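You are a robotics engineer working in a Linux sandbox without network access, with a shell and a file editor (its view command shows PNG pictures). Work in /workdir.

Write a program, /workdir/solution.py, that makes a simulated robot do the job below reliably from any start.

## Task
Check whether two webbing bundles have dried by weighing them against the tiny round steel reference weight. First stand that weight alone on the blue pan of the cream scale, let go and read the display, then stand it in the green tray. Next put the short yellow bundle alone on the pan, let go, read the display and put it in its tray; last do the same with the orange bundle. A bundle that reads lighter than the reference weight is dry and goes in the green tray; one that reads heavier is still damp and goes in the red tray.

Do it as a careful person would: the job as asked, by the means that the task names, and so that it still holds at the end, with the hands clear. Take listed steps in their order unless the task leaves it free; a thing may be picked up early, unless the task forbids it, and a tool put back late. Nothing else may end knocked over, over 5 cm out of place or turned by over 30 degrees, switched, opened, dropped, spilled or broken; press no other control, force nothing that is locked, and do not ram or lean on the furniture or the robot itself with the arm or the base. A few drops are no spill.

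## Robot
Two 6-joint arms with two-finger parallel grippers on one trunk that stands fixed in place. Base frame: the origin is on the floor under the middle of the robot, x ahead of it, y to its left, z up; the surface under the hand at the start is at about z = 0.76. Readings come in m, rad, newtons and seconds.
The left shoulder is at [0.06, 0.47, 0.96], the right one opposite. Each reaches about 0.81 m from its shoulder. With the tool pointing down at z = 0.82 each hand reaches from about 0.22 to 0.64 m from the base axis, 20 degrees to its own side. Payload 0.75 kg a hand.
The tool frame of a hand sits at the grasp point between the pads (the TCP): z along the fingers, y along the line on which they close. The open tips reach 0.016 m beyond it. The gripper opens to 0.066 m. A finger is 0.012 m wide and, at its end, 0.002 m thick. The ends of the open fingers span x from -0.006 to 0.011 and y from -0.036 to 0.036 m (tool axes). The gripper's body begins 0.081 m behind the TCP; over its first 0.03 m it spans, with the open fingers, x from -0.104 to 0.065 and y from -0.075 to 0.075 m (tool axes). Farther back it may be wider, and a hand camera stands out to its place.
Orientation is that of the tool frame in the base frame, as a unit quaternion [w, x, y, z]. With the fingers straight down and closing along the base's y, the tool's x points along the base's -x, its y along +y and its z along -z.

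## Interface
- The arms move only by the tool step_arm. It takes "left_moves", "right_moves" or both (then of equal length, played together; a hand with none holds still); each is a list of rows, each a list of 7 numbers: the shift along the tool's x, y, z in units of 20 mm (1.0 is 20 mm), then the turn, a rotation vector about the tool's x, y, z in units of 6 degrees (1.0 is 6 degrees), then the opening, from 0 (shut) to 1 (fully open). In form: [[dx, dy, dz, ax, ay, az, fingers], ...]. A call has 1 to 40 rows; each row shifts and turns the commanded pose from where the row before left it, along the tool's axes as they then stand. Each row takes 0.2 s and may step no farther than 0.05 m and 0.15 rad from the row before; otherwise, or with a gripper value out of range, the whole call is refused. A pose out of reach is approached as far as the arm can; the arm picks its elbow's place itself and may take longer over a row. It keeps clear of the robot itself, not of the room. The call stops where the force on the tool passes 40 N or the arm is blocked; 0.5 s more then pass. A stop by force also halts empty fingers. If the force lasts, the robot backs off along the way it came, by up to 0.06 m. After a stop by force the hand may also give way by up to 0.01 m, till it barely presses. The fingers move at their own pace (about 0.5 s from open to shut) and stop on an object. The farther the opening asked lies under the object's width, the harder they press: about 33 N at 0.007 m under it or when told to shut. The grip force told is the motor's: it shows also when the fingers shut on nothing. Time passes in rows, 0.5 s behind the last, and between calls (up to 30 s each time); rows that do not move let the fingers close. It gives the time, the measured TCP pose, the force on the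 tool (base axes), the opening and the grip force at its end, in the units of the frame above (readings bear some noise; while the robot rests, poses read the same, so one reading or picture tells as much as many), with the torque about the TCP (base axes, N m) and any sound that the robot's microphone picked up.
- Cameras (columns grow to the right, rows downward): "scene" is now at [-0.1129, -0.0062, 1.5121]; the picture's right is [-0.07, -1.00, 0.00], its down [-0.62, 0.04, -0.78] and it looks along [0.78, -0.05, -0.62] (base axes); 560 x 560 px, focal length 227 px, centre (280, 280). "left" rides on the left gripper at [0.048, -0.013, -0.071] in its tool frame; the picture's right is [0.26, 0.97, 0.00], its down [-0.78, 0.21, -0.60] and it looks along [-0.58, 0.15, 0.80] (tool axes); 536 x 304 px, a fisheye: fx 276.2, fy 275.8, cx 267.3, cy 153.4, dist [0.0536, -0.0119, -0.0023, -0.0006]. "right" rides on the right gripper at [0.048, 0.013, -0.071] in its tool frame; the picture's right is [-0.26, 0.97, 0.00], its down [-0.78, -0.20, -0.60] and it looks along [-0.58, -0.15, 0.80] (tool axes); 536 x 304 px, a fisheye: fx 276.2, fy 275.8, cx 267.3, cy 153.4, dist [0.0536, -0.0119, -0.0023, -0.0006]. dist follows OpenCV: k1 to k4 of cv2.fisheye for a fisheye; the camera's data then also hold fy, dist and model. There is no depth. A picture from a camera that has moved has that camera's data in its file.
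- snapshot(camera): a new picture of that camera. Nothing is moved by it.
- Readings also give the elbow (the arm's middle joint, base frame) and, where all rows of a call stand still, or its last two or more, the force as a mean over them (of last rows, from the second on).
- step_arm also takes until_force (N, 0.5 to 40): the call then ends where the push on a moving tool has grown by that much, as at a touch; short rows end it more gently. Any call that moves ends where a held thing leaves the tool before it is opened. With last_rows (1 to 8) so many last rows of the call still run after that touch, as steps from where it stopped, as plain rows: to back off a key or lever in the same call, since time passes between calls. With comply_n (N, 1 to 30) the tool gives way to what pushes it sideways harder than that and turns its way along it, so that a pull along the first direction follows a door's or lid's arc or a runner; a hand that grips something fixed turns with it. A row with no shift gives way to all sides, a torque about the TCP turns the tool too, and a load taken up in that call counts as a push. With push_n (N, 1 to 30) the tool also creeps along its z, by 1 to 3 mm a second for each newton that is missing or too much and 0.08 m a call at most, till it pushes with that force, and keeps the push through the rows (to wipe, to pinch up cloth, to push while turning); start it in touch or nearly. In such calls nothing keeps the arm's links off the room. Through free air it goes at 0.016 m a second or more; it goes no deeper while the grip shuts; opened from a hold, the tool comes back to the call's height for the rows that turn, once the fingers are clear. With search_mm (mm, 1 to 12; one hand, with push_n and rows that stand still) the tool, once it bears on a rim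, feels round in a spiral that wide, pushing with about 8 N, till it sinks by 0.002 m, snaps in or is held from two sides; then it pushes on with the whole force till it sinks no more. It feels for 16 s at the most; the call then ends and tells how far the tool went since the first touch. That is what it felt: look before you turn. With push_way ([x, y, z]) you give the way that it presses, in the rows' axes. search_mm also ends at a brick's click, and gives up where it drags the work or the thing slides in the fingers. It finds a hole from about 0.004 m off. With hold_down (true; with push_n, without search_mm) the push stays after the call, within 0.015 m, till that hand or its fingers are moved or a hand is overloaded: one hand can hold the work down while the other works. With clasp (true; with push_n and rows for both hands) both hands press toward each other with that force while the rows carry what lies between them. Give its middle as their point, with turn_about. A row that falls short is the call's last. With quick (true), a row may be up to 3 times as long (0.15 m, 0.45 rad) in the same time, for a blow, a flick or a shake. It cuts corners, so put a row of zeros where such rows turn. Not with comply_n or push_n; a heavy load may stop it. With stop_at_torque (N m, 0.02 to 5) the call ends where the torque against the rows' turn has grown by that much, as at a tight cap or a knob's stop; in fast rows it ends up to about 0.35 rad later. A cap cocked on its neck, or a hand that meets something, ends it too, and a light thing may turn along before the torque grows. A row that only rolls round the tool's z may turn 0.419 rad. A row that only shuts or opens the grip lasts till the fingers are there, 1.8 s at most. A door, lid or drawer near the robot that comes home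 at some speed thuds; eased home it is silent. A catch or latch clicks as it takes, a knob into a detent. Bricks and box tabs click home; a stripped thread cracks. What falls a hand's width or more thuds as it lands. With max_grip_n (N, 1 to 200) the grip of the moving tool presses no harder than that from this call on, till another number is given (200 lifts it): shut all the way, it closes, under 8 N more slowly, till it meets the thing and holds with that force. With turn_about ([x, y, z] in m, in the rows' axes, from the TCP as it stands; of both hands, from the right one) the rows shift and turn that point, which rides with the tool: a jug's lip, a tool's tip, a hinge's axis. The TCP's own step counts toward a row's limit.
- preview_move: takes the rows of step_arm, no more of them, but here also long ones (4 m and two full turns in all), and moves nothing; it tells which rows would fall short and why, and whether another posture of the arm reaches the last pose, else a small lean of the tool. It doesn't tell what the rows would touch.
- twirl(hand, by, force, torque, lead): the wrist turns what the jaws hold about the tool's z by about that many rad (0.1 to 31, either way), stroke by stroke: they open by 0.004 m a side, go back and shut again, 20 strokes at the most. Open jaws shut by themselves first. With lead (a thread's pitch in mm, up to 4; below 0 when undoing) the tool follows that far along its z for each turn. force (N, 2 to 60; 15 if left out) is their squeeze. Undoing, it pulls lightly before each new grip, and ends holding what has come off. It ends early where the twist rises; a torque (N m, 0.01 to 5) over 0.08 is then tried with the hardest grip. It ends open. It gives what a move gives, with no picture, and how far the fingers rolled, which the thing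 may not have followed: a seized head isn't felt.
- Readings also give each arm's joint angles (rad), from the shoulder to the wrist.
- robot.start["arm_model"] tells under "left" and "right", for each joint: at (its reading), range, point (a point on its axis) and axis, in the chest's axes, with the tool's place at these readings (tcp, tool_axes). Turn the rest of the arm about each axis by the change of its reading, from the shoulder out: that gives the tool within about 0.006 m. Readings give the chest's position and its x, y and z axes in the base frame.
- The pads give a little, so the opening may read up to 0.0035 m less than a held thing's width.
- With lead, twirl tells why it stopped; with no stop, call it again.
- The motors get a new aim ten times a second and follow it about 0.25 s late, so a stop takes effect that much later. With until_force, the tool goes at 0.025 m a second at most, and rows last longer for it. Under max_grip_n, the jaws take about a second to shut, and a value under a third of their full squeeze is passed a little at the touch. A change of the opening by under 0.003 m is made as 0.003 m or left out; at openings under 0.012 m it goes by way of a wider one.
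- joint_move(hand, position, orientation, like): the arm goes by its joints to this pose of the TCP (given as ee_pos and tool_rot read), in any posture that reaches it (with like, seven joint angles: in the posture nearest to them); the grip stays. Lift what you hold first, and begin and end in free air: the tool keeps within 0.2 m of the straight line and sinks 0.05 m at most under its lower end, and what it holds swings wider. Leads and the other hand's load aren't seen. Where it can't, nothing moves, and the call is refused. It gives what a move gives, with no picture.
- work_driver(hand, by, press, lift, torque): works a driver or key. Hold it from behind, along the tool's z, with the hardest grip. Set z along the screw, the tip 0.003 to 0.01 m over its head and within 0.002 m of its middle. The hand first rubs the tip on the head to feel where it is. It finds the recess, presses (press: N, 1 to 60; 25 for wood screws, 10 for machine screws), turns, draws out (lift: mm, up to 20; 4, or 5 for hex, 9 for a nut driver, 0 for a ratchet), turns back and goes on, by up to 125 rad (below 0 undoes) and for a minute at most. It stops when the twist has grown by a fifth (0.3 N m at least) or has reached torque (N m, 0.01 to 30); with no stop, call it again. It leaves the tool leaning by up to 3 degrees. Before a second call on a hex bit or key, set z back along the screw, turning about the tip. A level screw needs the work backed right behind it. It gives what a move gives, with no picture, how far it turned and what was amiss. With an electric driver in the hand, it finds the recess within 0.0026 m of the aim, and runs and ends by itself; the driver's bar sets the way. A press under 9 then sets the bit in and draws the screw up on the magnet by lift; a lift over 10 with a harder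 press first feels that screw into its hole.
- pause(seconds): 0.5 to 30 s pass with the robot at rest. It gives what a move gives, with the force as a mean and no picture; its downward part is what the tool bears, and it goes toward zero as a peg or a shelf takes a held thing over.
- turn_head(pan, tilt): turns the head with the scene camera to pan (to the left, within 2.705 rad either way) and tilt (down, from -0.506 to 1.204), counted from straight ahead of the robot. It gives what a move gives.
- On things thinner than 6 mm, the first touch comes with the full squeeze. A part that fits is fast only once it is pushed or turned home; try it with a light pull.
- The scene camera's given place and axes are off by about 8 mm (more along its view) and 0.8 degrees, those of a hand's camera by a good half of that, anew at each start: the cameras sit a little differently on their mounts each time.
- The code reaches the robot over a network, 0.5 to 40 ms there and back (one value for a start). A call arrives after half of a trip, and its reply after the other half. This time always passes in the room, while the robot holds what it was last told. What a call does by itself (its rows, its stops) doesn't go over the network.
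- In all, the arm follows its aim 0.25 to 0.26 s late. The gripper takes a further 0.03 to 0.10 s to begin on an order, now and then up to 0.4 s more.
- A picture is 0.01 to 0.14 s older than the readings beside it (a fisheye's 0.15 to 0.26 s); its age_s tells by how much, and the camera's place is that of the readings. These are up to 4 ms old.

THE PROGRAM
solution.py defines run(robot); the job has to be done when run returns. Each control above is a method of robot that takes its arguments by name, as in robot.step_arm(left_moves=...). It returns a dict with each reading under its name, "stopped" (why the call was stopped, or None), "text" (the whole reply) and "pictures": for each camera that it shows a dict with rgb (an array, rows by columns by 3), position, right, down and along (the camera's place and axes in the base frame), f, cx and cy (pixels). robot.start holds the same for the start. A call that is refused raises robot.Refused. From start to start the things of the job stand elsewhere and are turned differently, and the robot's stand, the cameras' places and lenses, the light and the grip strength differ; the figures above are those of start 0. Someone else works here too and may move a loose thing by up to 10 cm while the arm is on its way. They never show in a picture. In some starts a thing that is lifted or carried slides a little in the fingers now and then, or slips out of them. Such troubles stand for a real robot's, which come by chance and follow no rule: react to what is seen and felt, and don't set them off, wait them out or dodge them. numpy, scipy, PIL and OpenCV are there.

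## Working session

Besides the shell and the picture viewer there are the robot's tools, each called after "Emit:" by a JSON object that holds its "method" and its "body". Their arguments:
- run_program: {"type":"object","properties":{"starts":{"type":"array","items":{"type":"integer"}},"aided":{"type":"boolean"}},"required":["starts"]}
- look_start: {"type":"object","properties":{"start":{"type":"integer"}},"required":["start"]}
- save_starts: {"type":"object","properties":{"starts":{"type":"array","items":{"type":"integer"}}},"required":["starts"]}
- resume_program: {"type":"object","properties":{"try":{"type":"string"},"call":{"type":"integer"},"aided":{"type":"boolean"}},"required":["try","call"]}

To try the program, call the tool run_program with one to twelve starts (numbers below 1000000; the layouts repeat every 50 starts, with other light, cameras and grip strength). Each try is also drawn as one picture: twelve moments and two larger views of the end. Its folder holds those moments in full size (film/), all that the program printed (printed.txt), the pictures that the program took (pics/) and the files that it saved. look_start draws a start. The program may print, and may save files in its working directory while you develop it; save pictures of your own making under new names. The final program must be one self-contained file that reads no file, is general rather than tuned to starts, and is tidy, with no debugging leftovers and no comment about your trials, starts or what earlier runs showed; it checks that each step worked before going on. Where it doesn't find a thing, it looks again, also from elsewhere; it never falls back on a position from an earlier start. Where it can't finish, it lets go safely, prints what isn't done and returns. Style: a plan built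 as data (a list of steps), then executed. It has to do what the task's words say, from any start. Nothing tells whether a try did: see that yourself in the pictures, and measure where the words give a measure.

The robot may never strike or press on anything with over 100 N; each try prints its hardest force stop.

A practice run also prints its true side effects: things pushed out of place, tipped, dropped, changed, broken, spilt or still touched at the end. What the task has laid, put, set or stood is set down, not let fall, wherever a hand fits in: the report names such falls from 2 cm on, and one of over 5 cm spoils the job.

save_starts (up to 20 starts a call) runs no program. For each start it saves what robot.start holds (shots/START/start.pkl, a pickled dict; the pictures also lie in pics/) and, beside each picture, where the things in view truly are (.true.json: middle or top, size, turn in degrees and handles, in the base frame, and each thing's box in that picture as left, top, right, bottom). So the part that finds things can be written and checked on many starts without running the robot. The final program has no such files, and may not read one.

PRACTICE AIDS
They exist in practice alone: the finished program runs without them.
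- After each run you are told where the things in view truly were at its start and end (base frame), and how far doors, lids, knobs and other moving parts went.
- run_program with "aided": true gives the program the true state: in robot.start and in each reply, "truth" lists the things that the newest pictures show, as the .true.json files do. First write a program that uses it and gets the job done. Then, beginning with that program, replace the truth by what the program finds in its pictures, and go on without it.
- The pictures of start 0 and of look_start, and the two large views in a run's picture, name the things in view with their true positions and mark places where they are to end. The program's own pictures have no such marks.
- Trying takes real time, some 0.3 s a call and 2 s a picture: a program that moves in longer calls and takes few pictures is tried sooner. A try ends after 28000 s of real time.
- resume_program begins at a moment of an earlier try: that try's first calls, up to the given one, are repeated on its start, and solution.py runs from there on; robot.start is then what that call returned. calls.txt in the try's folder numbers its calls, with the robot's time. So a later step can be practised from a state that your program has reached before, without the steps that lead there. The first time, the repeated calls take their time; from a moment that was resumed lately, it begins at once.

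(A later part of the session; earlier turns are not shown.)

```bash
cd /workdir && cat src/e_see.py
```

```text
# ------------------------------------------------------------------ finding things in pictures
# Each see_... function returns an improved belief, or None if the picture does not show the thing.

# A fit that costs more than this does not agree with what was believed.
SURPRISE = 25


def pixels_of(mask):
    return np.argwhere(mask)[:, ::-1].astype(float)


def behind_fingers(belief, picture):
    """Mask of what a hand camera's own fingers hide."""
    if picture.camera == "scene":
        return np.zeros(picture.rgb.shape[:2], bool)
    view = belief.view(picture, "fingers")
    left, right = (picture.hull(placed(view, finger_points(picture.opening, side)), 5) for side in (1, -1))
    return left | right


def behind_hand(belief, picture):
    """Mask of what the fingers hide, together with what they hold."""
    held = [name for name in LOADS if belief.holder.get(name) == picture.camera]
    return np.any([behind_fingers(belief, picture)]
                  + [picture.hull(placed(belief.view(picture, name), EDGES[name]), 5) for name in held], axis=0)


def see_outline(belief, picture, name, outline, first_view, noise):
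    """Fit edges, starting from a view that a search has found. Gives the belief, its cost and the share that fits."""
    result, view = belief, first_view
    for reach in (4, 2.5, 2):
        misfit = outline.misfit(picture, view, reach)
        result, cost = belief.refined(picture, name, misfit, noise, (30, 4, 1.5, 0.8))
        view = result.view(picture, name)
    return result, cost, np.sum(np.abs(misfit(view)) < 1.2) / len(outline.points)


def see_fingers(belief, picture):
    """Learn how a hand camera sits from the outline of its open fingers."""
    offsets = grid(span(0.013, 0.0007), span(0.013, 0.0007), span(0.014, 0.002))
    found, _ = FINGERS.search(picture, shift(*offsets.T) @ belief.view(picture, "fingers"))
    result, _, share = see_outline(belief, picture, "fingers", FINGERS, found, 0.5)
    return result if share > 0.75 else None


def find_scale(belief, picture):
    """Search the scene picture for the pan, panel and display of the scale."""
    x, y, yaw = grid(np.arange(0.42, 0.66, 0.007), span(0.3, 0.007), span(0.24, 0.04)).T
    camera = belief.camera(picture)
    found, _ = SCALE_TOP.search(picture, inverse(camera) @ shift(x, y, TABLE_Z) @ turn("z", yaw))
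    result, _, share = see_outline(belief.supposing("scale", camera @ found), picture, "scale", SCALE_TOP, found, 0.7)
    return result if share > 0.55 else None


def see_display(belief, picture):
    x, y, z, yaw = grid(span(0.04, 0.002), span(0.04, 0.002), span(0.012, 0.006), span(0.12, 0.03)).T
    middle = shift(*DISPLAY.mean(0))
    steps = middle @ shift(x, y, z) @ turn("z", yaw) @ inverse(middle)
    found, _ = SCALE_FRONT.search(picture, belief.view(picture, "scale") @ steps)
    result, _, share = see_outline(belief, picture, "scale", SCALE_FRONT, found, 1.5)
    return result if share > 0.6 else None


def display_ink(belief, picture, across, down):
    """Darkness of the display, from 0 to 1, on a grid given in shares of its width and height."""
    points = (DISPLAY[0] + across[:, None] * (DISPLAY[1] - DISPLAY[0])
              + down[:, None, None] * (DISPLAY[3] - DISPLAY[0]))
    grey = picture.sample(picture.smooth, picture.project(placed(belief.view(picture, "scale"), points))).mean(2)
    return (grey.max() - grey) / max(np.ptp(grey), 1.0)


def read_display(belief, picture):
    """The grams on the display, or None if they cannot be read with confidence."""
    across, down = np.linspace(0.07, 0.93, 200), np.linspace(0.13, 0.675, 11)
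    inked = across[display_ink(belief, picture, across, down).max(0) > 0.55]
    count = round((np.ptp(inked) + 0.024 - UNIT_WIDTH) / DIGIT_PITCH) if len(inked) else 0
    left, digits = (1 - UNIT_WIDTH - count * DIGIT_PITCH) / 2, ""
    for k in range(count):
        cell = left + DIGIT_PITCH * (k + np.linspace(0.05, 0.95, 10))
        inks = np.array([display_ink(belief, picture, cell + du, down + dv).ravel()
                         for du, dv in grid(span(0.018, 0.006), span(0.05, 0.025))])
        likeness = (unit(inks - inks.mean(1, keepdims=True)) @ DIGITS.T).max(0)
        runner_up, best = np.argsort(likeness)[-2:]
        if likeness[best] < 0.75 or likeness[best] - likeness[runner_up] < 0.02:
            return None
        digits += str(best)
    return int(digits) if digits else None


def digit_shapes():
    rows = [[[".+#".index(mark) for mark in cell] for cell in line.split()] for line in DIGIT_ART.strip().splitlines()]
    shapes = np.array([cv2.GaussianBlur(shape, (0, 0), 0.6).ravel() for shape in np.float64(rows).swapaxes(0, 1)])
    return unit(shapes - shapes.mean(1, keepdims=True))


DIGITS = digit_shapes()


def rim_rays(picture, patch, hidden, slack):
    """Rays along the outer rim of a patch, without its dents and without where something else cuts it off."""
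    rim = np.vstack(cv2.findContours(patch.astype(np.uint8), cv2.RETR_EXTERNAL, cv2.CHAIN_APPROX_NONE)[0])[:, 0]
    rays = picture.rays(rim)
    facing = rays @ Rotation.align_vectors([rays.mean(0)], [[0, 0, 1]])[0].as_matrix()
    flat = (picture.focal[0] * facing[:, :2] / np.maximum(facing[:, 2:], 0.2)).astype(np.float32)
    hull = cv2.convexHull(flat)
    outer = np.array([cv2.pointPolygonTest(hull, point, True) for point in flat.tolist()]) < slack
    free = cv2.dilate(hidden.astype(np.uint8), np.ones((5, 5)))[rim[:, 1], rim[:, 0]] == 0
    rays = rays[outer & free & picture.shows(rim)]
    return rays[::len(rays) // 200 + 1]


def fit_box(belief, picture, name, patch):
    """Fit a thing's box to the rim of a coloured patch. Gives the belief and its cost, if the patch suits the box."""
    focal, corners, hidden = picture.focal[0], CORNERS[name], behind_hand(belief, picture)
    noise = np.hypot(0.6, 0.001 * focal / np.linalg.norm(belief.view(picture, name)[:3, 3]))
    rays = rim_rays(picture, patch, hidden, 2 * noise)
    if len(rays) < 25:
        return None, np.inf

    def misfit(view):
        return outside_box(rays, view, corners) * focal + 0.3

    result, cost = belief.refined(picture, name, misfit, noise, noise * np.array([30, 12, 6, 3, 2, 1.2, 1, 1]))
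    view = result.view(picture, name)
    box = picture.hull(placed(view, box_edges(corners.min(0), corners.max(0)))) & ~hidden
    stray = np.mean(outside_box(picture.rays(pixels_of(patch)[::3]), view, corners) * focal > 2.5 * noise)
    fitting = np.mean(np.abs(misfit(view)) < 2 * noise)
    suits = stray < 0.05 and fitting > 0.5 and np.sum(patch & box) > 0.4 * box.sum()
    return (result, cost) if suits else (None, np.inf)


def blobs_of(belief, picture, name):
    """Masks of the blobs of a thing's colour, largest first."""
    mask = picture.coloured(name) * ~behind_hand(belief, picture)
    _, labels, stats, _ = cv2.connectedComponentsWithStats(mask)
    return [labels == k for k in np.argsort(-stats[:, cv2.CC_STAT_AREA])[:12] if k and stats[k, cv2.CC_STAT_AREA] >= 20]


def guesses(belief, picture, name):
    """Patches that may be a tray or bundle, each with the rough poses that the rectangle round it suggests."""
    blobs, (length, _, height) = blobs_of(belief, picture, name), SIZE[name]
    centres = np.array([pixels_of(blob).mean(0) for blob in blobs]).reshape(-1, 2)
    spots = belief.on_level(picture, centres, TABLE_Z + height / 2) - [0, 0, height / 2]
    seeds = np.flatnonzero(in_workspace(spots))
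    spots, seeds = (spots[seeds], seeds) if name in TRAYS else belief.resting_at(picture, name, centres, height / 2)
    for seed, level in sorted(zip(seeds, spots[:, 2]))[:3]:
        places = belief.on_level(picture, centres, level + height / 2)
        patch = np.any([blob for blob, place in zip(blobs, places) if blob.sum() > 0.05 * blobs[seed].sum()
                        and np.linalg.norm(place - places[seed]) < 0.75 * length], axis=0)
        covered = belief.on_level(picture, pixels_of(patch), level + height / 2)
        middle, _, angle = cv2.minAreaRect(covered[:, :2].astype(np.float32))
        for yaw in np.radians([angle, angle + 90]):
            yield patch, belief.supposing(name, shift(*middle, level) @ turn("z", yaw))


def see_box(belief, picture, name, search=True):
    """Find a tray or bundle by its colour: where it is believed to be or, with a search, elsewhere."""
    best, least_cost = None, np.inf
    if belief.knows(name):
        near = picture.hull(placed(belief.view(picture, name), EDGES[name]), 12)
        blobs = [blob for blob in blobs_of(belief, picture, name) if near[blob].mean() > 0.6]
        best, least_cost = fit_box(belief, picture, name, np.any(blobs, axis=0)) if blobs else (None, np.inf)
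        if least_cost < SURPRISE or not search:
            return best if least_cost < SURPRISE else None
        least_cost -= 15
    for patch, guess in guesses(belief, picture, name):
        result, cost = fit_box(guess, picture, name, patch)
        if cost < least_cost:
            best, least_cost = result, cost
    return best


def band_outline(belief, picture, name):
    """The edges of a bundle's white band that should show: both long ones of its top, and the others."""
    view, corners = belief.view(picture, name), box_corners(BAND_LENGTH, *SIZE[name][1:])
    eye, others = inverse(view)[:3, 3], [(1, 5), (3, 7)]
    if abs(eye[1]) > SIZE[name][1] / 2 + 0.1 * eye[2]:
        others += [(2, 6), (2, 3), (6, 7)] if eye[1] > 0 else [(0, 4), (0, 1), (4, 5)]
    outline = Outline.of_groups(*(Outline.of_lines(corners[np.array(lines)], 0.002)
                                  for lines in ([(1, 3)], [(5, 7)], others)))
    in_view = ~behind_fingers(belief, picture)
    return outline.part(picture.sample(np.float32(in_view), picture.project(placed(view, outline.points))[None])[0] > 0.9)


def steps_around(view, pixel, turns):
    """Small steps from a view: by a pixel sideways, along the line of sight, and by these turns."""
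    x, y, toward = grid(span(pixel, pixel), span(pixel, pixel), span(0.015, 0.005)).T
    offsets = np.c_[x, y, 0 * x] + toward[:, None] * unit(inverse(view)[:3, 3])
    return (shift(*offsets.T)[:, None] @ turns).reshape(-1, 4, 4)


def settle(belief, picture, name, found, fit):
    """Fit a thing that a search has found. If it cannot be where it was believed to be, it has been moved."""
    if belief.knows(name):
        result, cost, share = fit(belief)
        if share >= 0.5 and (cost < SURPRISE or belief.holder[name]):
            return result
        if belief.holder[name]:
            return None
    result, _, share = fit(belief.supposing(name, belief.camera(picture) @ found))
    return result if share >= 0.5 else None


def fit_band(belief, picture, name, reach, yaws):
    """Fit a bundle's band within a reach, along the bundle, of where it is believed to be."""
    view, outline = belief.view(picture, name), band_outline(belief, picture, name)
    distance, top = np.linalg.norm(view[:3, 3]), shift(z=SIZE[name][2])
    if len(outline.points) < 25 or distance > HAND_SIGHT:
        return None
    pixel = distance / picture.focal[0]
    x, y, toward, yaw = grid(span(reach, 2 * pixel), span(0.014, 3 * pixel), [-0.09, 0, 0.09], yaws).T
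    offsets = np.c_[x, y, 0 * x] + toward[:, None] * inverse(view @ top)[:3, 3]
    twist, pitch = grid(span(0.04, 0.04), span(0.15, 0.075) if belief.holder[name] else [0.0]).T
    found, match = outline.search(picture, view @ shift(*offsets.T) @ turn("z", yaw),
                                  steps_around(view, pixel, top @ turn("z", twist) @ turn("y", pitch) @ inverse(top)))
    on, beside = (picture.project(placed(found @ top, grid(xs, span(0.01, 0.005), [0.0])))[None]
                  for xs in ([-0.008, 0, 0.008], [-0.04, -0.03, -0.02, 0.02, 0.03, 0.04]))
    _, saturation, value = np.median(picture.sample(picture.hsv, on)[0], axis=0)
    white = saturation < 80 and value > 0.6 * np.median(picture.sample(picture.hsv, beside)[0, :, 2])
    DEBUG.append((name[0], reach, round(float(match), 2), bool(white)))
    if match < 0.5 or not white or picture.sample(picture.coloured(name), beside).mean() < 0.25:
        return None
    return settle(belief, picture, name, found, lambda prior: see_outline(prior, picture, name, outline, found, 0.8))


def see_bundle(belief, picture, name, search):
    """Find a bundle from close by its band: where it is believed to be or, with a search, wherever its colour shows."""
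    result = fit_band(belief, picture, name, 0.016, span(0.08, 0.08)) if belief.knows(name) else None
    if result or not search:
        return result
    fits = (fit_band(guess, picture, name, 0.065, span(0.16, 0.08)) for _, guess in guesses(belief, picture, name))
    return next(filter(None, fits), None)


def find_clutter(belief, picture):
    """Boxes (frame and size) for the blue crates in the scene picture, and for the gear beside the work."""
    scale = picture.hull(placed(belief.view(picture, "scale"), EDGES["scale"]), 3)
    blue = (picture.coloured("blue") > 0) & ~scale
    count, labels = cv2.connectedComponents(cv2.dilate(blue.astype(np.uint8), np.ones((11, 11))))
    edge = min(belief.pose(name)[1, 3] for name in TRAYS) - FREE_BESIDE_TRAY
    areas = [[(WORKSPACE[0, 0], edge - 0.4), (WORKSPACE[1, 0], edge)]]
    for k in range(1, count):
        spots = belief.on_level(picture, pixels_of(blue & (labels == k)), TABLE_Z)
        spots = spots[in_workspace(spots), :2]
        if len(spots) > 150:
            areas.append(np.percentile(spots, [0.5, 99.5], axis=0))
    return [(shift(*(low + high) / 2, TABLE_Z), np.r_[high - low, CLUTTER_HEIGHT]) for low, high in np.array(areas)]


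def dark_spots(belief, picture):
    """Places where the scene picture has a small dark spot on the bare table, as the weight makes, likeliest first."""
    whiteness = picture.smooth.min(2)
    dip = cv2.morphologyEx(whiteness, cv2.MORPH_BLACKHAT, np.ones((9, 9))) * (np.ptp(picture.smooth, axis=2) < 45)
    dip = cv2.GaussianBlur(dip, (0, 0), 1.2)
    peaks = pixels_of((dip == cv2.dilate(dip, np.ones((7, 7)))) & (dip > 8))
    angles = np.linspace(0, 2 * np.pi, 16, endpoint=False)
    around = picture.sample(whiteness, peaks[:, None] + 8 * np.c_[np.cos(angles), np.sin(angles)])
    scores = picture.sample(dip, peaks[None])[0] * np.median(around, axis=1) ** 2
    spots, indices = belief.resting_at(picture, "weight", peaks, 0.02)
    bare = spots[:, 2] < TABLE_Z + 0.001
    return list(spots[bare][np.argsort(-scores[indices[bare]])])


def facing(views):
    """The turns about their own z that bring the x axes of these frames toward the camera."""
    toward = inverse(views)[..., :3, 3]
    return turn("z", np.arctan2(toward[..., 1], toward[..., 0]))


def fit_weight(belief, picture, reach, least_match):
    """Fit the upright weight's rims within a reach of where it is believed to be."""
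    view = belief.view(picture, "weight")
    if unit(inverse(view)[:3, 3])[2] < 0.45:
        return None
    pixel = np.linalg.norm(view[:3, 3]) / picture.focal[0]
    x, y = grid(span(reach, 2 * pixel), span(reach, 2 * pixel)).T
    found, match = WEIGHT_TOP.moved(facing(view)).search(picture, view @ shift(x, y), steps_around(view, pixel, np.eye(4)))
    DEBUG.append((reach, round(float(match), 2)))
    if match < least_match:
        return None
    rims = WEIGHT_RIMS.moved(facing(found))
    return settle(belief, picture, "weight", found, lambda prior: see_outline(prior, picture, "weight", rims, found, 0.8))


def every_other_pixel(picture):
    return grid(*(np.arange(0, size, 2) for size in picture.size))


def find_upright_weight(belief, picture):
    spots, _ = belief.resting_at(picture, "weight", every_other_pixel(picture), 0.03)
    if not len(spots):
        return None
    camera = belief.camera(picture)
    views = inverse(camera) @ shift(*spots.T)
    found, _ = WEIGHT_TOP.search(picture, views @ facing(views))
    return fit_weight(belief.supposing("weight", camera @ found), picture, 0.004, 0.4)


def ripple(picture, views):
    """For views of the weight, how strongly its flank is streaked light and dark, as a share of white."""
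    grey = picture.sample(picture.smooth, picture.project(placed(views, WEIGHT_FLANK))).min(-1)
    steps = np.diff(grey.reshape(len(views), -1, 6), axis=1)
    rising, falling = (np.maximum(way * steps.mean(2) - steps.std(2), 0).sum(1) for way in (1, -1))
    return np.minimum(rising, falling) / np.percentile(picture.smooth.min(2), 90)


def toppled_views(belief, picture):
    """Views of the weight on its side, wherever the picture has grey streaks; it lies along them, either way round."""
    camera, pixels = belief.camera(picture), every_other_pixel(picture)
    grey = cv2.blur(np.float32((picture.hsv[..., 1] < 70) & ~behind_fingers(belief, picture)), (9, 9))
    field = cv2.GaussianBlur(picture.edge_field, (0, 0), 5)
    pixels = pixels[((grey > 0.6) & (np.linalg.norm(field, axis=2) > 0.1))[pixels[:, 1], pixels[:, 0]]]
    spots, indices = belief.resting_at(picture, "weight", pixels, RIM[0])
    steep = unit(camera[:3, 3] - spots)[:, 2] > 0.6
    spots, pixels = spots[steep], pixels[indices[steep]]
    across = np.arctan2(*field[pixels[:, 1], pixels[:, 0]].T[::-1]) / 2
    along = belief.on_level(picture, pixels + np.c_[-np.sin(across), np.cos(across)], spots[:, 2] + RIM[0]) - spots
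    yaws = np.arctan2(along[:, 1], along[:, 0]) + [[0], [np.pi]]
    return (inverse(camera) @ shift(*spots.T) @ turn("z", yaws) @ TOPPLED).reshape(-1, 4, 4)


def find_toppled_weight(belief, picture):
    views = toppled_views(belief, picture)
    views = views @ facing(views)
    views = views[ripple(picture, views) > 0.08] if len(views) else views
    if not len(views):
        return None
    body = shift(z=RIM[1] / 2)
    stages = []
    for toward, aside, yaw in ((0.012, 0.0007, 0.06), (0.004, 0.0004, 0.025)):
        x, y, z, angle = grid(span(2 * toward, toward), span(aside, aside), span(aside, aside), span(2 * yaw, yaw)).T
        stages.append(body @ shift(x, y, z) @ turn("x", angle) @ inverse(body))
    found, match = WEIGHT_SIDE.search(picture, views, *stages)
    DEBUG.append(("side", round(float(match), 2), round(float(ripple(picture, found[None])[0]), 2)))
    if match < 0.26 or ripple(picture, found[None])[0] < 0.25:
        return None
    ends = np.array([[0, 0, FOOT[1]], [0, 0, KNOB[1]]])

    def fit(prior):
        seen = picture.project(placed(found, ends))
        return *prior.refined(picture, "weight", lambda view: (picture.project(placed(view, ends)) - seen).ravel(),
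                              2.0, (200, 100, 100)), 1.0

    if not belief.toppled("weight"):
        belief = belief.supposing("weight", belief.camera(picture) @ found)
    return settle(belief, picture, "weight", found, fit)


def see_weight(belief, picture, search):
    """Find the weight: as and where it is believed to be or, with a search, elsewhere and either way up."""
    if belief.toppled("weight"):
        result = find_toppled_weight(belief, picture)
    else:
        result = fit_weight(belief, picture, 0.02, 0.34) if belief.knows("weight") else None
    if result or not search:
        return result
    return find_upright_weight(belief, picture) or find_toppled_weight(belief, picture)


def see(belief, picture, name, search):
    """Find a thing in a hand camera's picture."""
    if name == "scale":
        return see_display(belief, picture)
    if name == "weight":
        return see_weight(belief, picture, search)
    return (see_box if name in TRAYS else see_bundle)(belief, picture, name, search)


DEBUG = []
```

```bash
cd /workdir && cat src/f_plan.py
```

```text
# ------------------------------------------------------------------ choosing grips, spots and viewpoints
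# Choices are ranked by a cost: under 1 is easy, 4 is tight, and above HOPELESS is not tried.

DETOUR, HOPELESS = 4.0, 25.0
HAND_BODY = np.vstack([box_edges(*block, 0.02) for block in HAND_BLOCKS])


class Aim(NamedTuple):
    """Where and how a thing is to be set down."""
    place: str
    takers: tuple = ()  # hands of which one has to reach it there
    on_side: bool = False


class Grip(NamedTuple):
    hand: str
    tool: np.ndarray  # in the thing's frame
    opening: float
    gap: float  # between each open finger and the thing
    aim: Aim
    cost: float


def both_fingers(opening):
    """Points along the edges of both fingers, in the tool frame; the opening may be an array."""
    finger = finger_points(0.0, 1) + np.multiply.outer(opening / 2, [[0, 1, 0]])
    return np.concatenate([finger, finger * [1, -1, 1]], -2)


def hand_points(opening):
    return np.vstack([both_fingers(opening), HAND_BODY])


def raised(frames, lift):
    return shift(z=lift) @ frames


def within_reach(hand, tools):
    """Tool frames, drawn toward the shoulder where the arm would be stretched out."""
    wrists = tools[..., :3, 3] - WRIST_TO_TCP * tools[..., :3, 2] - SHOULDER[hand]
    excess = np.maximum(np.linalg.norm(wrists, axis=-1, keepdims=True) - LONGEST_REACH, 0)
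    return shift(*np.moveaxis(-excess * unit(wrists), -1, 0)) @ tools


def hand_for(belief, position):
    return "left" if position[1] > belief.pose("scale")[1, 3] else "right"


def strain(hand, tools):
    """How hard it is for an arm to hold the tool a little above these frames."""
    joints = joints_for(hand, raised(tools, 0.04))
    return ((np.abs(joints - np.clip(joints, *JOINT_EASE)) / JOINT_GIVE) ** 4).sum(-1) + 0.05 * joints[..., 5] ** 2


def crowding(gap, wanted):
    return 4 * (np.maximum(wanted - gap, 0) / wanted) ** 2 + 1500 * np.maximum(0.001 - gap, 0)


class Room:
    """Everything that stands on the table, as boxes to keep clear of. With a spot, all beyond a tray's wall is solid."""

    def __init__(self, belief, without=(), spot=None):
        boxes = [(pose, *bounds(size)) for pose, size in belief.clutter if "clutter" not in without]
        if "table" not in without:
            boxes.append((shift(0.8, 0, TABLE_Z - 0.1), *bounds(np.array([1.1, 2.0, 0.1]))))
        for name in SIZE:
            if name in without or not belief.knows(name) or belief.holder[name]:
                continue
            low, high = bounds(SIZE[name])
            if name in TRAYS and (spot is None or belief.covers(name, spot)):
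                beyond = [0.0, 0.0, 0.0] if spot is None else [0.05, 0.05, 0.0]
                for wall in np.eye(3, dtype=bool)[:2]:
                    boxes.append((belief.pose(name), low - beyond, np.where(wall, low + TRAY_WALL, high)))
                    boxes.append((belief.pose(name), np.where(wall, high - TRAY_WALL, low), high + beyond))
            else:
                boxes.append((belief.pose(name), low, high))
        self.boxes = [(inverse(pose @ shift(*(low + high) / 2)), (high - low) / 2) for pose, low, high in boxes]

    def gap(self, points, enough=0.06):
        """Least distance of each set of points from the boxes; negative inside one."""
        least = np.full(points.shape[:-2], enough)
        flat = points.reshape(-1, 3)
        extent = grid(*zip(flat.min(0, initial=9), flat.max(0, initial=-9)))
        for into, half in self.boxes:
            corners = placed(into, extent)
            if np.all(corners.min(0) < half + enough) and np.all(corners.max(0) > -half - enough):
                beyond = np.abs(placed(into, points)) - half
                distance = np.linalg.norm(np.maximum(beyond, 0), axis=-1) + np.minimum(beyond.max(-1), 0)
                least = np.minimum(least, distance.min(-1))
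        return least


class Surroundings:
    """What a hand has to keep clear of at a thing. Only its fingers may come close to the surface under that."""

    def __init__(self, belief, name, spot):
        self.for_body = Room(belief, (name,))
        self.for_fingers = Room(belief, (name, "table") + ("scale",) * int(belief.covers("scale", spot)), spot)

    def gap(self, tools, opening):
        return np.minimum(self.for_body.gap(placed(tools, HAND_BODY)),
                          self.for_fingers.gap(placed(tools, both_fingers(opening))))


def grip_shapes(name, toppled=False):
    """Ways to hold a thing: tool frames in its frame, openings, gaps and what each costs by itself.

    Those that differ only by a turn that leaves the thing the same are given once.
    """
    _, width, height = SIZE[name]
    if toppled:
        options, height = grid(np.radians(np.arange(-40, 41, 5)), [0.0], [0.002], [0.007, 0.014], [0, np.pi]), width
    elif name == "weight":
        options = grid(np.radians([0, 10, 20, 27, 34, 42]), [0.0], [0.0], [0.009, 0.016], [0.0])
    else:
        options = grid(np.radians(np.arange(-20, 41, 10)), np.radians(span(18, 4.5)), span(0.04, 0.01),
                       [0.004, 0.007, 0.012] if width < 0.05 else [0.012], [0.0])
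    tilt, roll, offset, gap, heading = options.T
    across = width * np.cos(roll) + (height - 0.004) * np.abs(np.sin(roll))
    opening = np.minimum(across + 2 * gap, FULL_OPENING)
    gap = (opening - across) / 2
    rolled = shift(offset, 0, min(height / 2, 0.015)) @ turn("x", roll)
    leaning = pointing(heading, tilt) @ shift(*-PINCH)
    lowest_tip = placed(rolled @ leaning, both_fingers(opening))[..., 2].min(-1)
    tip_height = 0.002 if toppled else 0.006 if name == "weight" else 0.007 - 0.012 * np.abs(roll)
    tools = rolled @ shift(z=(tip_height - lowest_tip) / np.cos(roll)) @ leaning
    cost = ((offset * width / 0.0014) ** 2 + (roll / 0.25) ** 2 + (roll / 0.27) ** 6 + 0.4 * (tilt / 0.6) ** 2
            + 1.5 * (0.003 / np.maximum(gap, 1e-4)) ** 2)
    return inverse(TOPPLED if toppled else UPRIGHT) @ tools, opening, gap, cost


def taking_strain(name, poses, aim):
    """How hard it will be for the best of the takers to grip a thing at these poses with a well-slanted hand."""
    tools, _, _, cost = grip_shapes(name, aim.on_side)
    slant = tools[:, 2, 2]
    if aim.on_side:
        tools = tools[slant < -0.55]
    else:
        tools = np.concatenate(turn("z", [[0], [np.pi]]) @ tools[(slant > -0.9) & (cost < cost.min() + 0.6)])
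    return np.min([strain(hand, poses @ tool) for hand in aim.takers for tool in tools], axis=0)


def floor_of(belief, place):
    """Frame and half size of the surface that takes things at a place."""
    if place == "scale":
        return belief.pose(place) @ shift(*PAN_MIDDLE), PAN_HALF - 0.015
    if place == "bench":
        tray = min((belief.pose(name)[:2, 3] for name in TRAYS), key=lambda middle: middle[1])
        return shift(*(tray + SPARE_MIDDLE), TABLE_Z), SPARE_HALF
    return belief.pose(place) @ shift(z=TRAY_FLOOR), SIZE[place][:2] / 2 - TRAY_WALL


class Landing:
    """The spots at which a thing can be set down on the scale's pan, in a tray or on the spare stretch of bench."""

    def __init__(self, belief, name, aim):
        floor, half = floor_of(belief, aim.place)
        x, y, yaw = grid(span(half[0], 0.015), span(half[1], 0.015), np.arange(24) * np.pi / 12).T
        spots = shift(x, y) @ turn("z", yaw) @ (TOPPLED if aim.on_side else UPRIGHT)
        edge = (half - np.abs(placed(spots, box_corners(*SIZE[name]))[..., :2])).min((1, 2))
        cost = crowding(edge, 0.07 if aim.on_side else 0.025 if aim.place in TRAYS else 0.03)
        if aim.place in TRAYS and name != LOADS[-1]:
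            cost += (1.5 if name == "weight" else 0.4) * np.maximum(1 - np.abs(y) / 0.07, 0) ** 2
        self.spots, self.cost = spots[edge > 0.004], cost[edge > 0.004]
        self.poses, self.around = floor @ self.spots, Surroundings(belief, name, floor[:3, 3])
        others = Room(belief, without=(name, "table") + (() if aim.place == "bench" else ("clutter", "scale") + TRAYS))
        self.cost += crowding(others.gap(placed(self.poses, EDGES[name])), 0.06 if aim.takers else 0.03)
        if aim.takers:
            self.cost += taking_strain(name, self.poses, aim)

    def best(self, hand, tool, opening, to_beat=np.inf):
        """Cost and frame (over the place's floor) of the best spot for a thing held with this tool frame."""
        tools = self.poses @ tool
        cost = self.cost + strain(hand, tools)
        order, found = np.argsort(cost), None
        for batch in np.array_split(order, len(order) // 100 + 1):
            if cost[batch[0]] >= to_beat:
                break
            total = cost[batch] + crowding(self.around.gap(tools[batch], opening), 0.028)
            if total.min() < to_beat:
                to_beat, found = total.min(), self.spots[batch[np.argmin(total)]]
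        return (np.inf, None) if found is None else (to_beat, found)


def ways_to(belief, name, place):
    """Aims that bring a thing to a place, or to where it is easier to take, with what the detour costs."""
    taker = (hand_for(belief, belief.pose(place)[:3, 3]),) if place in TRAYS else HANDS
    aims = {Aim(place): 0.0}
    if place in TRAYS:
        aims[Aim("scale", taker)] = DETOUR
    if belief.toppled(name):
        aims.update({Aim(spare, HANDS, on_side=True): 1.5 * DETOUR for spare in ("bench", "scale")})
    else:
        aims[Aim("bench", HANDS)] = 1.2 * DETOUR
    return aims


def best_grip(belief, name, aims, failed=()):
    """The grip that serves best both to take a thing and to land it, or None.

    Each aim comes with a cost of its own. Grips count for less if they are turned like tool frames that have failed.
    """
    pose, toppled = belief.pose(name), belief.toppled(name)
    around = Surroundings(belief, name, pose[:3, 3])
    shapes, opening, gap, own_cost = grip_shapes(name, toppled)
    headings = turn("z", np.linspace(0, 2 * np.pi, 1 if toppled else 24 if name == "weight" else 2, endpoint=False))
    tools = pose @ headings[:, None] @ shapes
    crowded = np.array([crowding(around.gap(row, opening), 0.016) for row in tools])
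    doubted = sum(2.5 * np.exp(-((tools - tool)[..., :3, :3] ** 2).sum((2, 3)) / 0.05) for tool in failed)
    costs = {hand: own_cost + crowded + doubted + strain(hand, tools) for hand in HANDS}
    choices = sorted((cost, hand, k) for hand in HANDS for k, cost in enumerate(costs[hand].min(0)))
    least, best = HOPELESS, None
    for aim, detour in aims.items():
        if choices[0][0] + detour >= least:
            continue
        landing = Landing(belief, name, aim)
        for taking, hand, k in choices:
            if taking + detour + landing.cost.min() >= least:
                break
            cost, spot = landing.best(hand, shapes[k], opening[k], least - taking - detour)
            if spot is not None:
                least = taking + detour + cost
                best = Grip(hand, headings[np.argmin(costs[hand][:, k])] @ shapes[k], opening[k], gap[k], aim, least)
    return best


def viewpoints(belief, hand, name, target, gaze, like):
    """Tool frames that show a target just above the fingertips: the one most like a given frame, then other ones."""
    heading, tilt = grid(np.arange(24) * np.pi / 12, np.radians([-10, 0, 10, 20, 30])).T
    mount, axes = belief.pose(hand + " camera"), pointing(heading, tilt)
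    sight = placed(mount @ turn("x", gaze[1]), np.linspace([0, 0, 0], [0, 0, gaze[0]], 25))
    tools = shift(*(target - placed(axes, sight)[:, -1]).T) @ axes
    cost = (strain(hand, raised(tools, -0.04)) + 0.5 * ((joints_for(hand, tools) - joints_for(hand, like)) ** 2).sum(1)
            + 2 * (tilt - 0.1) ** 2
            + crowding(Room(belief).gap(placed(tools, hand_points(FULL_OPENING))), 0.04)
            + crowding(Room(belief, without=(name, "table")).gap(placed(tools, sight[:-4])), 0.02))
    while cost.min() < HOPELESS:
        best = np.argmin(cost)
        yield tools[best]
        cost += 30 * (np.cos(heading - heading[best]) > 0.8)
```

```bash
cd /workdir && cat src/h_job.py
```

```text
# ------------------------------------------------------------------ the job

class Setback(Exception):
    """Something went amiss that another attempt may put right."""


class Unfinished(Exception):
    """A step cannot be done."""


class Job:
    def __init__(self, robot):
        self.robot, self.belief = robot, Belief()
        self.arms = {hand: Arm(robot, hand) for hand in HANDS}
        self.hand, self.parked = "right", set()
        self.grams, self.homes = {}, {}
        self.held, self.grip = None, None
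        self.failed, self.detours = [], Counter()
        for hand, arm in self.arms.items():
            mount = inverse(arm.tool) @ Picture(hand, robot.start["pictures"][hand]).given_pose
            self.belief.reset(hand + " camera", mount, [0.004, 0.004, 0.005, 0.006, 0.006, 0.006])

    # ---- steps of the plan

    def survey(self):
        """Find the scale, the trays and the things, and learn how the hand cameras sit."""
        for hand, arm in self.arms.items():
            arm.jump(shift(*PARKED[hand]) @ pointing(0, 0))
            self.parked.add(hand)
        for picture in self.overviews():
            if not self.belief.knows("scale"):
                self.belief = find_scale(self.belief, picture) or self.belief
            for name in TRAYS + BUNDLES:
                self.belief = see_box(self.belief, picture, name) or self.belief
            if all(self.belief.knows(name) for name in ("scale",) + TRAYS):
                self.belief.clutter = find_clutter(self.belief, picture)
                break
        else:
            raise Unfinished("the scale or a tray is not to be seen")
        for hand in HANDS:
            self.attempt(self.study_fingers, hand)

    def put(self, name, place):
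        """Stand or lay a thing on the scale or in a tray, and see that it stays there."""
        self.detours.clear()
        for _ in range(6):
            self.attempt(self.carry, name, place, times=8)
            self.attempt(self.confirm, name, place)
            if self.rests(name, place):
                self.homes[name] = place
                return print(f"{name}: set down, {place}")
        raise Unfinished(f"{name} does not stay in its place")

    def read(self, name):
        for _ in range(2):
            self.grams[name] = self.attempt(self.read_scale)
            if self.grams[name]:
                return print(f"{name}: reads {self.grams[name]} g")
            self.put(name, "scale")
        raise Unfinished("the display shows no steady weight")

    def sort(self, name):
        if self.grams[name] == self.grams["weight"]:
            raise Unfinished(f"{name} reads the same as the reference weight")
        self.put(name, "green" if self.grams[name] < self.grams["weight"] else "red")

    def finish(self):
        """See that everything is still in its tray, and take the hands away."""
        self.attempt(self.find_trays)
        for name in reversed(LOADS):
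            self.attempt(self.find, name)
            if not self.rests(name, self.homes[name]):
                self.put(name, self.homes[name])
        self.attempt(self.park)

    def give_up(self):
        """Set down what is held, on the scale or else right where it is, and take the hands away."""
        try:
            if self.held:
                self.attempt(self.land, Aim("scale"), times=2)
        except Unfinished:
            if self.held:
                self.attempt(self.lay_down, 0.4, times=2)
        self.attempt(self.park)

    def attempt(self, action, *arguments, times=3):
        for _ in range(times):
            try:
                return action(*arguments)
            except (Setback, self.robot.Refused) as setback:
                reason = str(setback)
                print("setback:", reason)
                self.back_off()
        raise Unfinished(reason)

    # ---- moving

    @property
    def arm(self):
        return self.arms[self.hand]

    @property
    def tool(self):
        """Where the tool at work truly is, as far as is known."""
        return forward(self.hand, self.arm.joints + self.belief.joint_errors(self.hand))

    def use(self, hand):
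        if hand != self.hand:
            self.park()
            self.hand = hand

    def park(self):
        if self.hand not in self.parked:
            self.travel(shift(*PARKED[self.hand]) @ pointing(0, 0))
            self.parked.add(self.hand)

    def postures(self, tools):
        """The joint readings at which the tool truly has these frames."""
        return joints_for(self.hand, within_reach(self.hand, np.array(tools))) - self.belief.joint_errors(self.hand)

    def drive(self, corners, speed, free=True):
        before = self.arm.joints
        self.parked.discard(self.hand)
        stopped = self.arm.follow(corners, speed, free)
        travel = np.abs(self.arm.joints - before)
        self.belief.loosen(self.hand, JOINT_PLAY + JOINT_DRIFT * np.minimum(travel + 0.15 * travel.sum(), 1.2))
        if self.held and self.arm.opening < 0.5 * SIZE[self.held][1]:
            raise Setback(f"{self.let_go(Belief.SHIFTED)} has slipped out of the fingers")
        if stopped:
            raise Setback(f"the {self.hand} arm stopped: {stopped}")

    def move(self, goal, free=True, slack=0.011):
        """Move the tool gently along a straight line; it must not be held up by more than the slack."""
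        self.drive(np.vstack([self.arm.joints, self.postures(line(self.tool, goal))]), GENTLE, free)
        if self.tool[2, 3] > goal[2, 3] + slack:
            raise Setback(f"the {self.hand} hand met something on its way down")

    def travel(self, goal):
        """Move the tool up, across and down, no higher than it takes to clear everything."""
        start, room, points = self.tool, Room(self.belief), hand_points(FULL_OPENING)
        if self.held:
            points = np.vstack([points, placed(self.belief.pose(self.held), EDGES[self.held])])
        for height in np.arange(min(start[2, 3], goal[2, 3]), 1.2, 0.01):
            ends = np.array([raised(end, max(height - end[2, 3], 0)) for end in (start, goal)])
            across = np.linspace(*joints_for(self.hand, within_reach(self.hand, ends)), 40)
            if room.gap(placed(forward(self.hand, across), points)).min() > (0.042 if self.held else 0.03):
                break
        corners = line(start, ends[0]) + [ends[1]] + line(ends[1], goal)
        self.drive(np.vstack([self.arm.joints, self.postures(corners)]), BRISK)

    def feel_down(self, depth, points, level):
        """Lower the tool in short steps until these points of it rest on a level. Gives how far off that was believed."""
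        start, read = self.tool, self.arm.tool[2, 3]
        steps = self.postures([raised(start, -drop) for drop in np.arange(0, depth, 0.004)])
        for k in range(1, len(steps)):
            self.drive(steps[k - 1:k + 1], GENTLE, free=False)
            if self.arm.tool[2, 3] - (read - 0.004 * k) > 0.0055:
                self.arm.relax()
                return placed(self.tool, points)[:, 2].min() - level
        raise Setback(f"the {self.hand} hand felt no surface under it")

    def back_off(self):
        """Rise out of whatever the hand is in, and take up the command afresh."""
        lift = np.clip(TABLE_Z + 0.16 - self.tool[2, 3], 0.04, 0.08)
        try:
            self.move(raised(self.tool, lift), free=False)
        except (Setback, self.robot.Refused) as setback:
            print("setback:", setback)
        try:
            self.arm.jump(forward(self.hand, self.arm.joints + self.arm.lead(self.arm.joints)))
        except self.robot.Refused as refusal:
            print("setback:", refusal)

    def open_to(self, opening):
        if abs(self.arm.fingers - opening) > 0.001 and self.arm.set_fingers(opening):
            raise Setback("the fingers met something as they moved")

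    # ---- looking

    def snapshot(self, camera):
        data = self.robot.snapshot(camera=camera)["pictures"][camera]
        for name in TRAYS + LOADS:
            self.belief.loosen(name, Belief.SLIDING if name == self.held else Belief.CREEPING)
        return Picture(camera, data, self.arm.joints, self.arm.opening)

    def overviews(self):
        """Pictures of the table from the head, turned a new way for each."""
        for pan, tilt in ((0.0, 0.95), (-0.35, 0.85), (0.35, 0.85)):
            self.park()
            self.robot.turn_head(pan=pan, tilt=tilt)
            self.robot.pause(seconds=0.5)
            yield self.snapshot("scene")

    def look(self, name, search=False, landmarks=TRAYS + BUNDLES):
        """Take a picture with the hand at work and learn from it. Gives the picture if it shows the thing."""
        picture = self.snapshot(self.hand)
        for other in landmarks:
            if other != name and self.belief.knows(other) and other != self.held:
                self.belief = see(self.belief, picture, other, search=False) or self.belief
        seen = see(self.belief, picture, name, search)
        self.belief = seen or self.belief
        return picture if seen else None

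    def position(self, name):
        return middle_of(name, self.belief.pose(name))

    def rests(self, name, place):
        return self.belief.covers(place, self.position(name)) and not self.belief.toppled(name)

    def visit(self, name, count, like=None, spot=None):
        """Take the hand at work to one viewpoint of a thing after another; with a spot, to wide views of that."""
        if spot is not None:
            target, gaze = np.r_[spot[:2], self.belief.level(spot) + 0.02], WIDE_GAZE
        elif name == "scale":
            target, gaze = placed(self.belief.pose(name), DISPLAY).mean(0), GAZE[name]
        else:
            target, gaze = self.position(name) + SIZE[name] * [0, 0, 0.1], GAZE.get(name, WIDE_GAZE)
        if like is None:
            like = shift(*target) @ pointing(np.arctan2(*(target - SHOULDER[self.hand])[1::-1]), 0.2)
        for tool in islice(viewpoints(self.belief, self.hand, name, target, gaze, like), count):
            self.travel(tool)
            self.open_to(FULL_OPENING)
            yield tool

    def study_fingers(self, hand):
        """Learn how a hand's camera sits, from its open fingers against the nearer tray."""
        self.use(hand)
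        tray = min(TRAYS, key=lambda name: np.linalg.norm(self.position(name) - SHOULDER[hand]))
        for _ in self.visit(tray, 4):
            picture = self.snapshot(hand)
            studied = see_fingers(self.belief, picture)
            if studied:
                self.belief = see_box(studied, picture, tray) or studied
                return
        raise Setback(f"the {hand} camera does not show its fingers clearly")

    def seen_at_rest(self, name):
        """Look until two pictures running show a thing in the same place."""
        before = None
        for _ in range(6):
            if not self.look(name, search=True):
                return False
            now = inverse(self.tool) @ self.belief.pose(name)
            if before is not None and not has_moved(name, before, now, 0.006 if self.belief.toppled(name) else 0.003):
                return True
            before = now
            self.robot.pause(seconds=0.6)
        return False

    def inspect(self, name, grip=None):
        """See a thing from close by, where it is believed to be; with a grip, from much the same side."""
        self.use(grip.hand if grip else hand_for(self.belief, self.position(name)))
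        like = self.belief.pose(name) @ grip.tool if grip else None
        return any(self.seen_at_rest(name) for _ in self.visit(name, 2, like))

    def leads(self, name, spots):
        """Spots to search for a thing: those given, those that the head camera suggests, and then the whole bench."""
        yield from spots
        for picture in islice(self.overviews(), 2):
            if name == "weight":
                hints = dark_spots(self.belief, picture)[:1]
            else:
                seen = see_box(self.belief, picture, name)
                hints = [seen.pose(name)[:3, 3]] if seen else []
            spots = spots + hints
            yield from hints
        bench = grid(np.arange(0.35, 0.6, 0.12), np.arange(WORKSPACE[0, 1] + 0.1, WORKSPACE[1, 1], 0.16), [TABLE_Z])
        bench = bench[Room(self.belief, without=tuple(SIZE)).gap(bench[:, None] + [0, 0, 0.02]) > 0]
        yield from sorted(bench, key=lambda spot: np.linalg.norm(spot - (spots[0] if spots else self.tool[:3, 3])))

    def find(self, name, grip=None):
        """See a thing from close by: where it is believed to be, or else wherever a search turns it up."""
        last = [self.position(name)] if self.belief.knows(name) else []
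        if last and self.inspect(name, grip):
            return
        for sides in (1, 2):
            self.belief.forget(name)
            for spot in self.leads(name, last):
                self.use(hand_for(self.belief, spot))
                if any(self.look(name, search=True) for _ in self.visit(name, sides, spot=spot)) and self.inspect(name):
                    return
                self.belief.forget(name)
        raise Unfinished(f"{name} is not to be seen")

    def find_trays(self):
        """See from the head where the trays stand now."""
        missing = set(TRAYS)
        for picture in self.overviews():
            for name in sorted(missing):
                seen = see_box(self.belief, picture, name)
                if seen:
                    self.belief = seen
                    missing.remove(name)
            if not missing:
                return
        raise Setback("a tray is not to be seen")

    def confirm(self, name, place):
        """See how a thing that was set down has come to rest, and that its tray is where it was believed to be."""
        picture = self.look(name)
        if place in TRAYS and not (picture and see_box(self.belief, picture, place, search=False)):
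            self.find_trays()
        if not picture:
            self.find(name)

    def read_scale(self):
        """Read the display, with the hand well off the pan, until two readings running agree."""
        for _ in self.visit("scale", 3):
            before = None
            for _ in range(4):
                self.robot.pause(seconds=1.0)
                picture = self.look("scale", landmarks=())
                grams = read_display(self.belief, picture) if picture else None
                if grams is None:
                    break
                if grams == before:
                    return grams
                before = grams
        return None

    # ---- taking and setting down

    def carry(self, name, place):
        """Bring a thing to a place or, where that is too hard, to where it can be taken afresh."""
        if self.held:
            return self.land(Aim("scale", HANDS, self.grip.aim.on_side))
        self.take(name, place)
        self.land(self.grip.aim)
        self.detours[self.grip.aim] += 1

    def choose_grip(self, name, place):
        aims = {aim: cost * (1 + self.detours[aim]) for aim, cost in ways_to(self.belief, name, place).items()}
        grip = best_grip(self.belief, name, aims, self.failed)
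        if not grip:
            self.belief.forget(name)
            raise Setback(f"no hand can take {name} from where it lies")
        return grip

    def take(self, name, place):
        if not self.belief.knows(name):
            self.find(name)
        self.find(name, self.choose_grip(name, place))
        self.grip = grip = self.choose_grip(name, place)
        self.use(grip.hand)
        self.close_in(name, grip)
        self.arm.set_fingers(0.0)
        if abs(self.arm.opening - SIZE[name][1]) > 0.008:
            if self.arm.opening > 0.004:
                self.open_to(grip.opening)
            raise Setback(f"the fingers did not close on {name}")
        self.held, self.failed = name, []
        self.belief.reset(name, inverse(self.tool) @ self.belief.pose(name), Belief.SLIDING, holder=self.hand)
        self.move(raised(self.tool, 0.03))

    def close_in(self, name, grip):
        """Come down on a thing in stages, with a look and a correction at each, until it lies between the fingers."""
        planned, fingers = self.belief.pose(name), both_fingers(grip.opening)
        level = self.belief.level(self.position(name))
        tips = placed(planned @ grip.tool, fingers)[:, 2].reshape(2, -1).min(1)
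        top = placed(planned, box_corners(*SIZE[name]))[:, 2].max()
        hover = top - tips.min() + 0.007

        def goal(lift, back=0.0):
            tool = self.belief.pose(name) @ grip.tool
            return shift(*back * unit(tool[:3, 0] * [1, 1, 0])) @ raised(tool, lift)

        def check(landmarks):
            if not self.look(name, landmarks=landmarks) or has_moved(name, planned, self.belief.pose(name), 0.012):
                self.failed.pop()
                raise Setback(f"{name} is no longer where it was")

        self.failed.append(goal(0))
        self.travel(goal(hover + 0.045, 0.025))
        self.open_to(grip.opening)
        check(TRAYS)
        self.move(goal(hover + 0.015))
        for _ in range(4):
            check(())
            miss = step_between(self.tool, goal(self.tool[2, 3] - goal(0)[2, 3]))
            if (self.tool[2, 3] < goal(hover + 0.005)[2, 3] and abs(miss[0]) < 0.004 and abs(miss[5]) < 0.04
                    and abs(miss[1]) < max(0.35 * grip.gap, 0.0012)):
                break
            self.move(goal(hover), slack=0.008)
        by_touch = self.belief.toppled(name) or top - tips.max() < 0.012
        for lift in (hover - 0.016, 0.006 * by_touch):
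            self.move(goal(lift), free=False, slack=0.006)
        if by_touch:
            error = self.feel_down(0.03, fingers, level)
            if error > 0.009:
                raise Setback(f"a finger met something on the way down to {name}")
            self.belief.touched(self.hand, self.arm.joints, self.tool[2, 3] - error)

    def let_go(self, spread):
        """Believe the held thing to rest on whatever lies under it."""
        name, self.held = self.held, None
        self.belief = self.belief.supposing(name, self.tool @ self.belief.pose(name), spread)
        return name

    def land(self, aim):
        """Carry the held thing over a place, lower it until it rests there, and let go."""
        name = self.held
        self.look(name, landmarks=())
        _, spot = Landing(self.belief, name, aim).best(self.hand, inverse(self.belief.pose(name)), self.grip.opening)

        def goal(lift):
            return raised(floor_of(self.belief, aim.place)[0] @ spot @ inverse(self.belief.pose(name)), lift)

        hover, near = (0.095, 0.02) if aim.place in TRAYS else (0.055, 0.035)
        self.travel(goal(hover))
        self.look(name, landmarks=TRAYS)
        self.move(goal(near))
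        self.lay_down(near + 0.035)

    def lay_down(self, depth):
        """Lower the held thing until it rests, then open and rise."""
        name, pose = self.held, self.belief.pose(self.held)
        corners = placed(pose, box_corners(*SIZE[name]))
        error = self.feel_down(depth, corners, self.belief.level(middle_of(name, self.tool @ pose)))
        self.belief.touched(self.hand, self.arm.joints, self.tool[2, 3] - error)
        self.let_go(Belief.SETTLED)
        self.open_to(self.grip.opening)
        self.move(raised(self.tool, SIZE[name][2] + 0.01))


def line(start, goal):
    """Frames along the straight line from one frame to another, without the first."""
    step = step_between(start, goal)
    if np.abs(step).max() < 1e-6:
        return [goal]
    count = int(np.linalg.norm(step[:3]) / 0.03) + 1
    return [start @ nudge(step * k / count) for k in range(1, count + 1)]


def has_moved(name, before, after, tolerance):
    """Whether either end of a thing lies elsewhere."""
    ends = np.array([[0, 0, 0], [0, 0, 1]] if name == "weight" else [[-0.5, 0, 0], [0.5, 0, 0]]) * SIZE[name]
    return np.linalg.norm(placed(before, ends) - placed(after, ends), axis=1).max() > tolerance


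def run(robot):
    job = Job(robot)
    for number, (action, *arguments) in enumerate(PLAN):
        try:
            getattr(job, action)(*arguments)
        except (Unfinished, Setback, robot.Refused) as reason:
            print(f"Stopped: {reason}. Not done:", "; ".join(" ".join(step) for step in PLAN[number:]))
            try:
                job.give_up()
            except Unfinished as reason:
                print(f"The hands could not be taken away: {reason}")
            return
    print("Done:", ", ".join(f"{name} in the {tray} tray" for name, tray in job.homes.items()))
```

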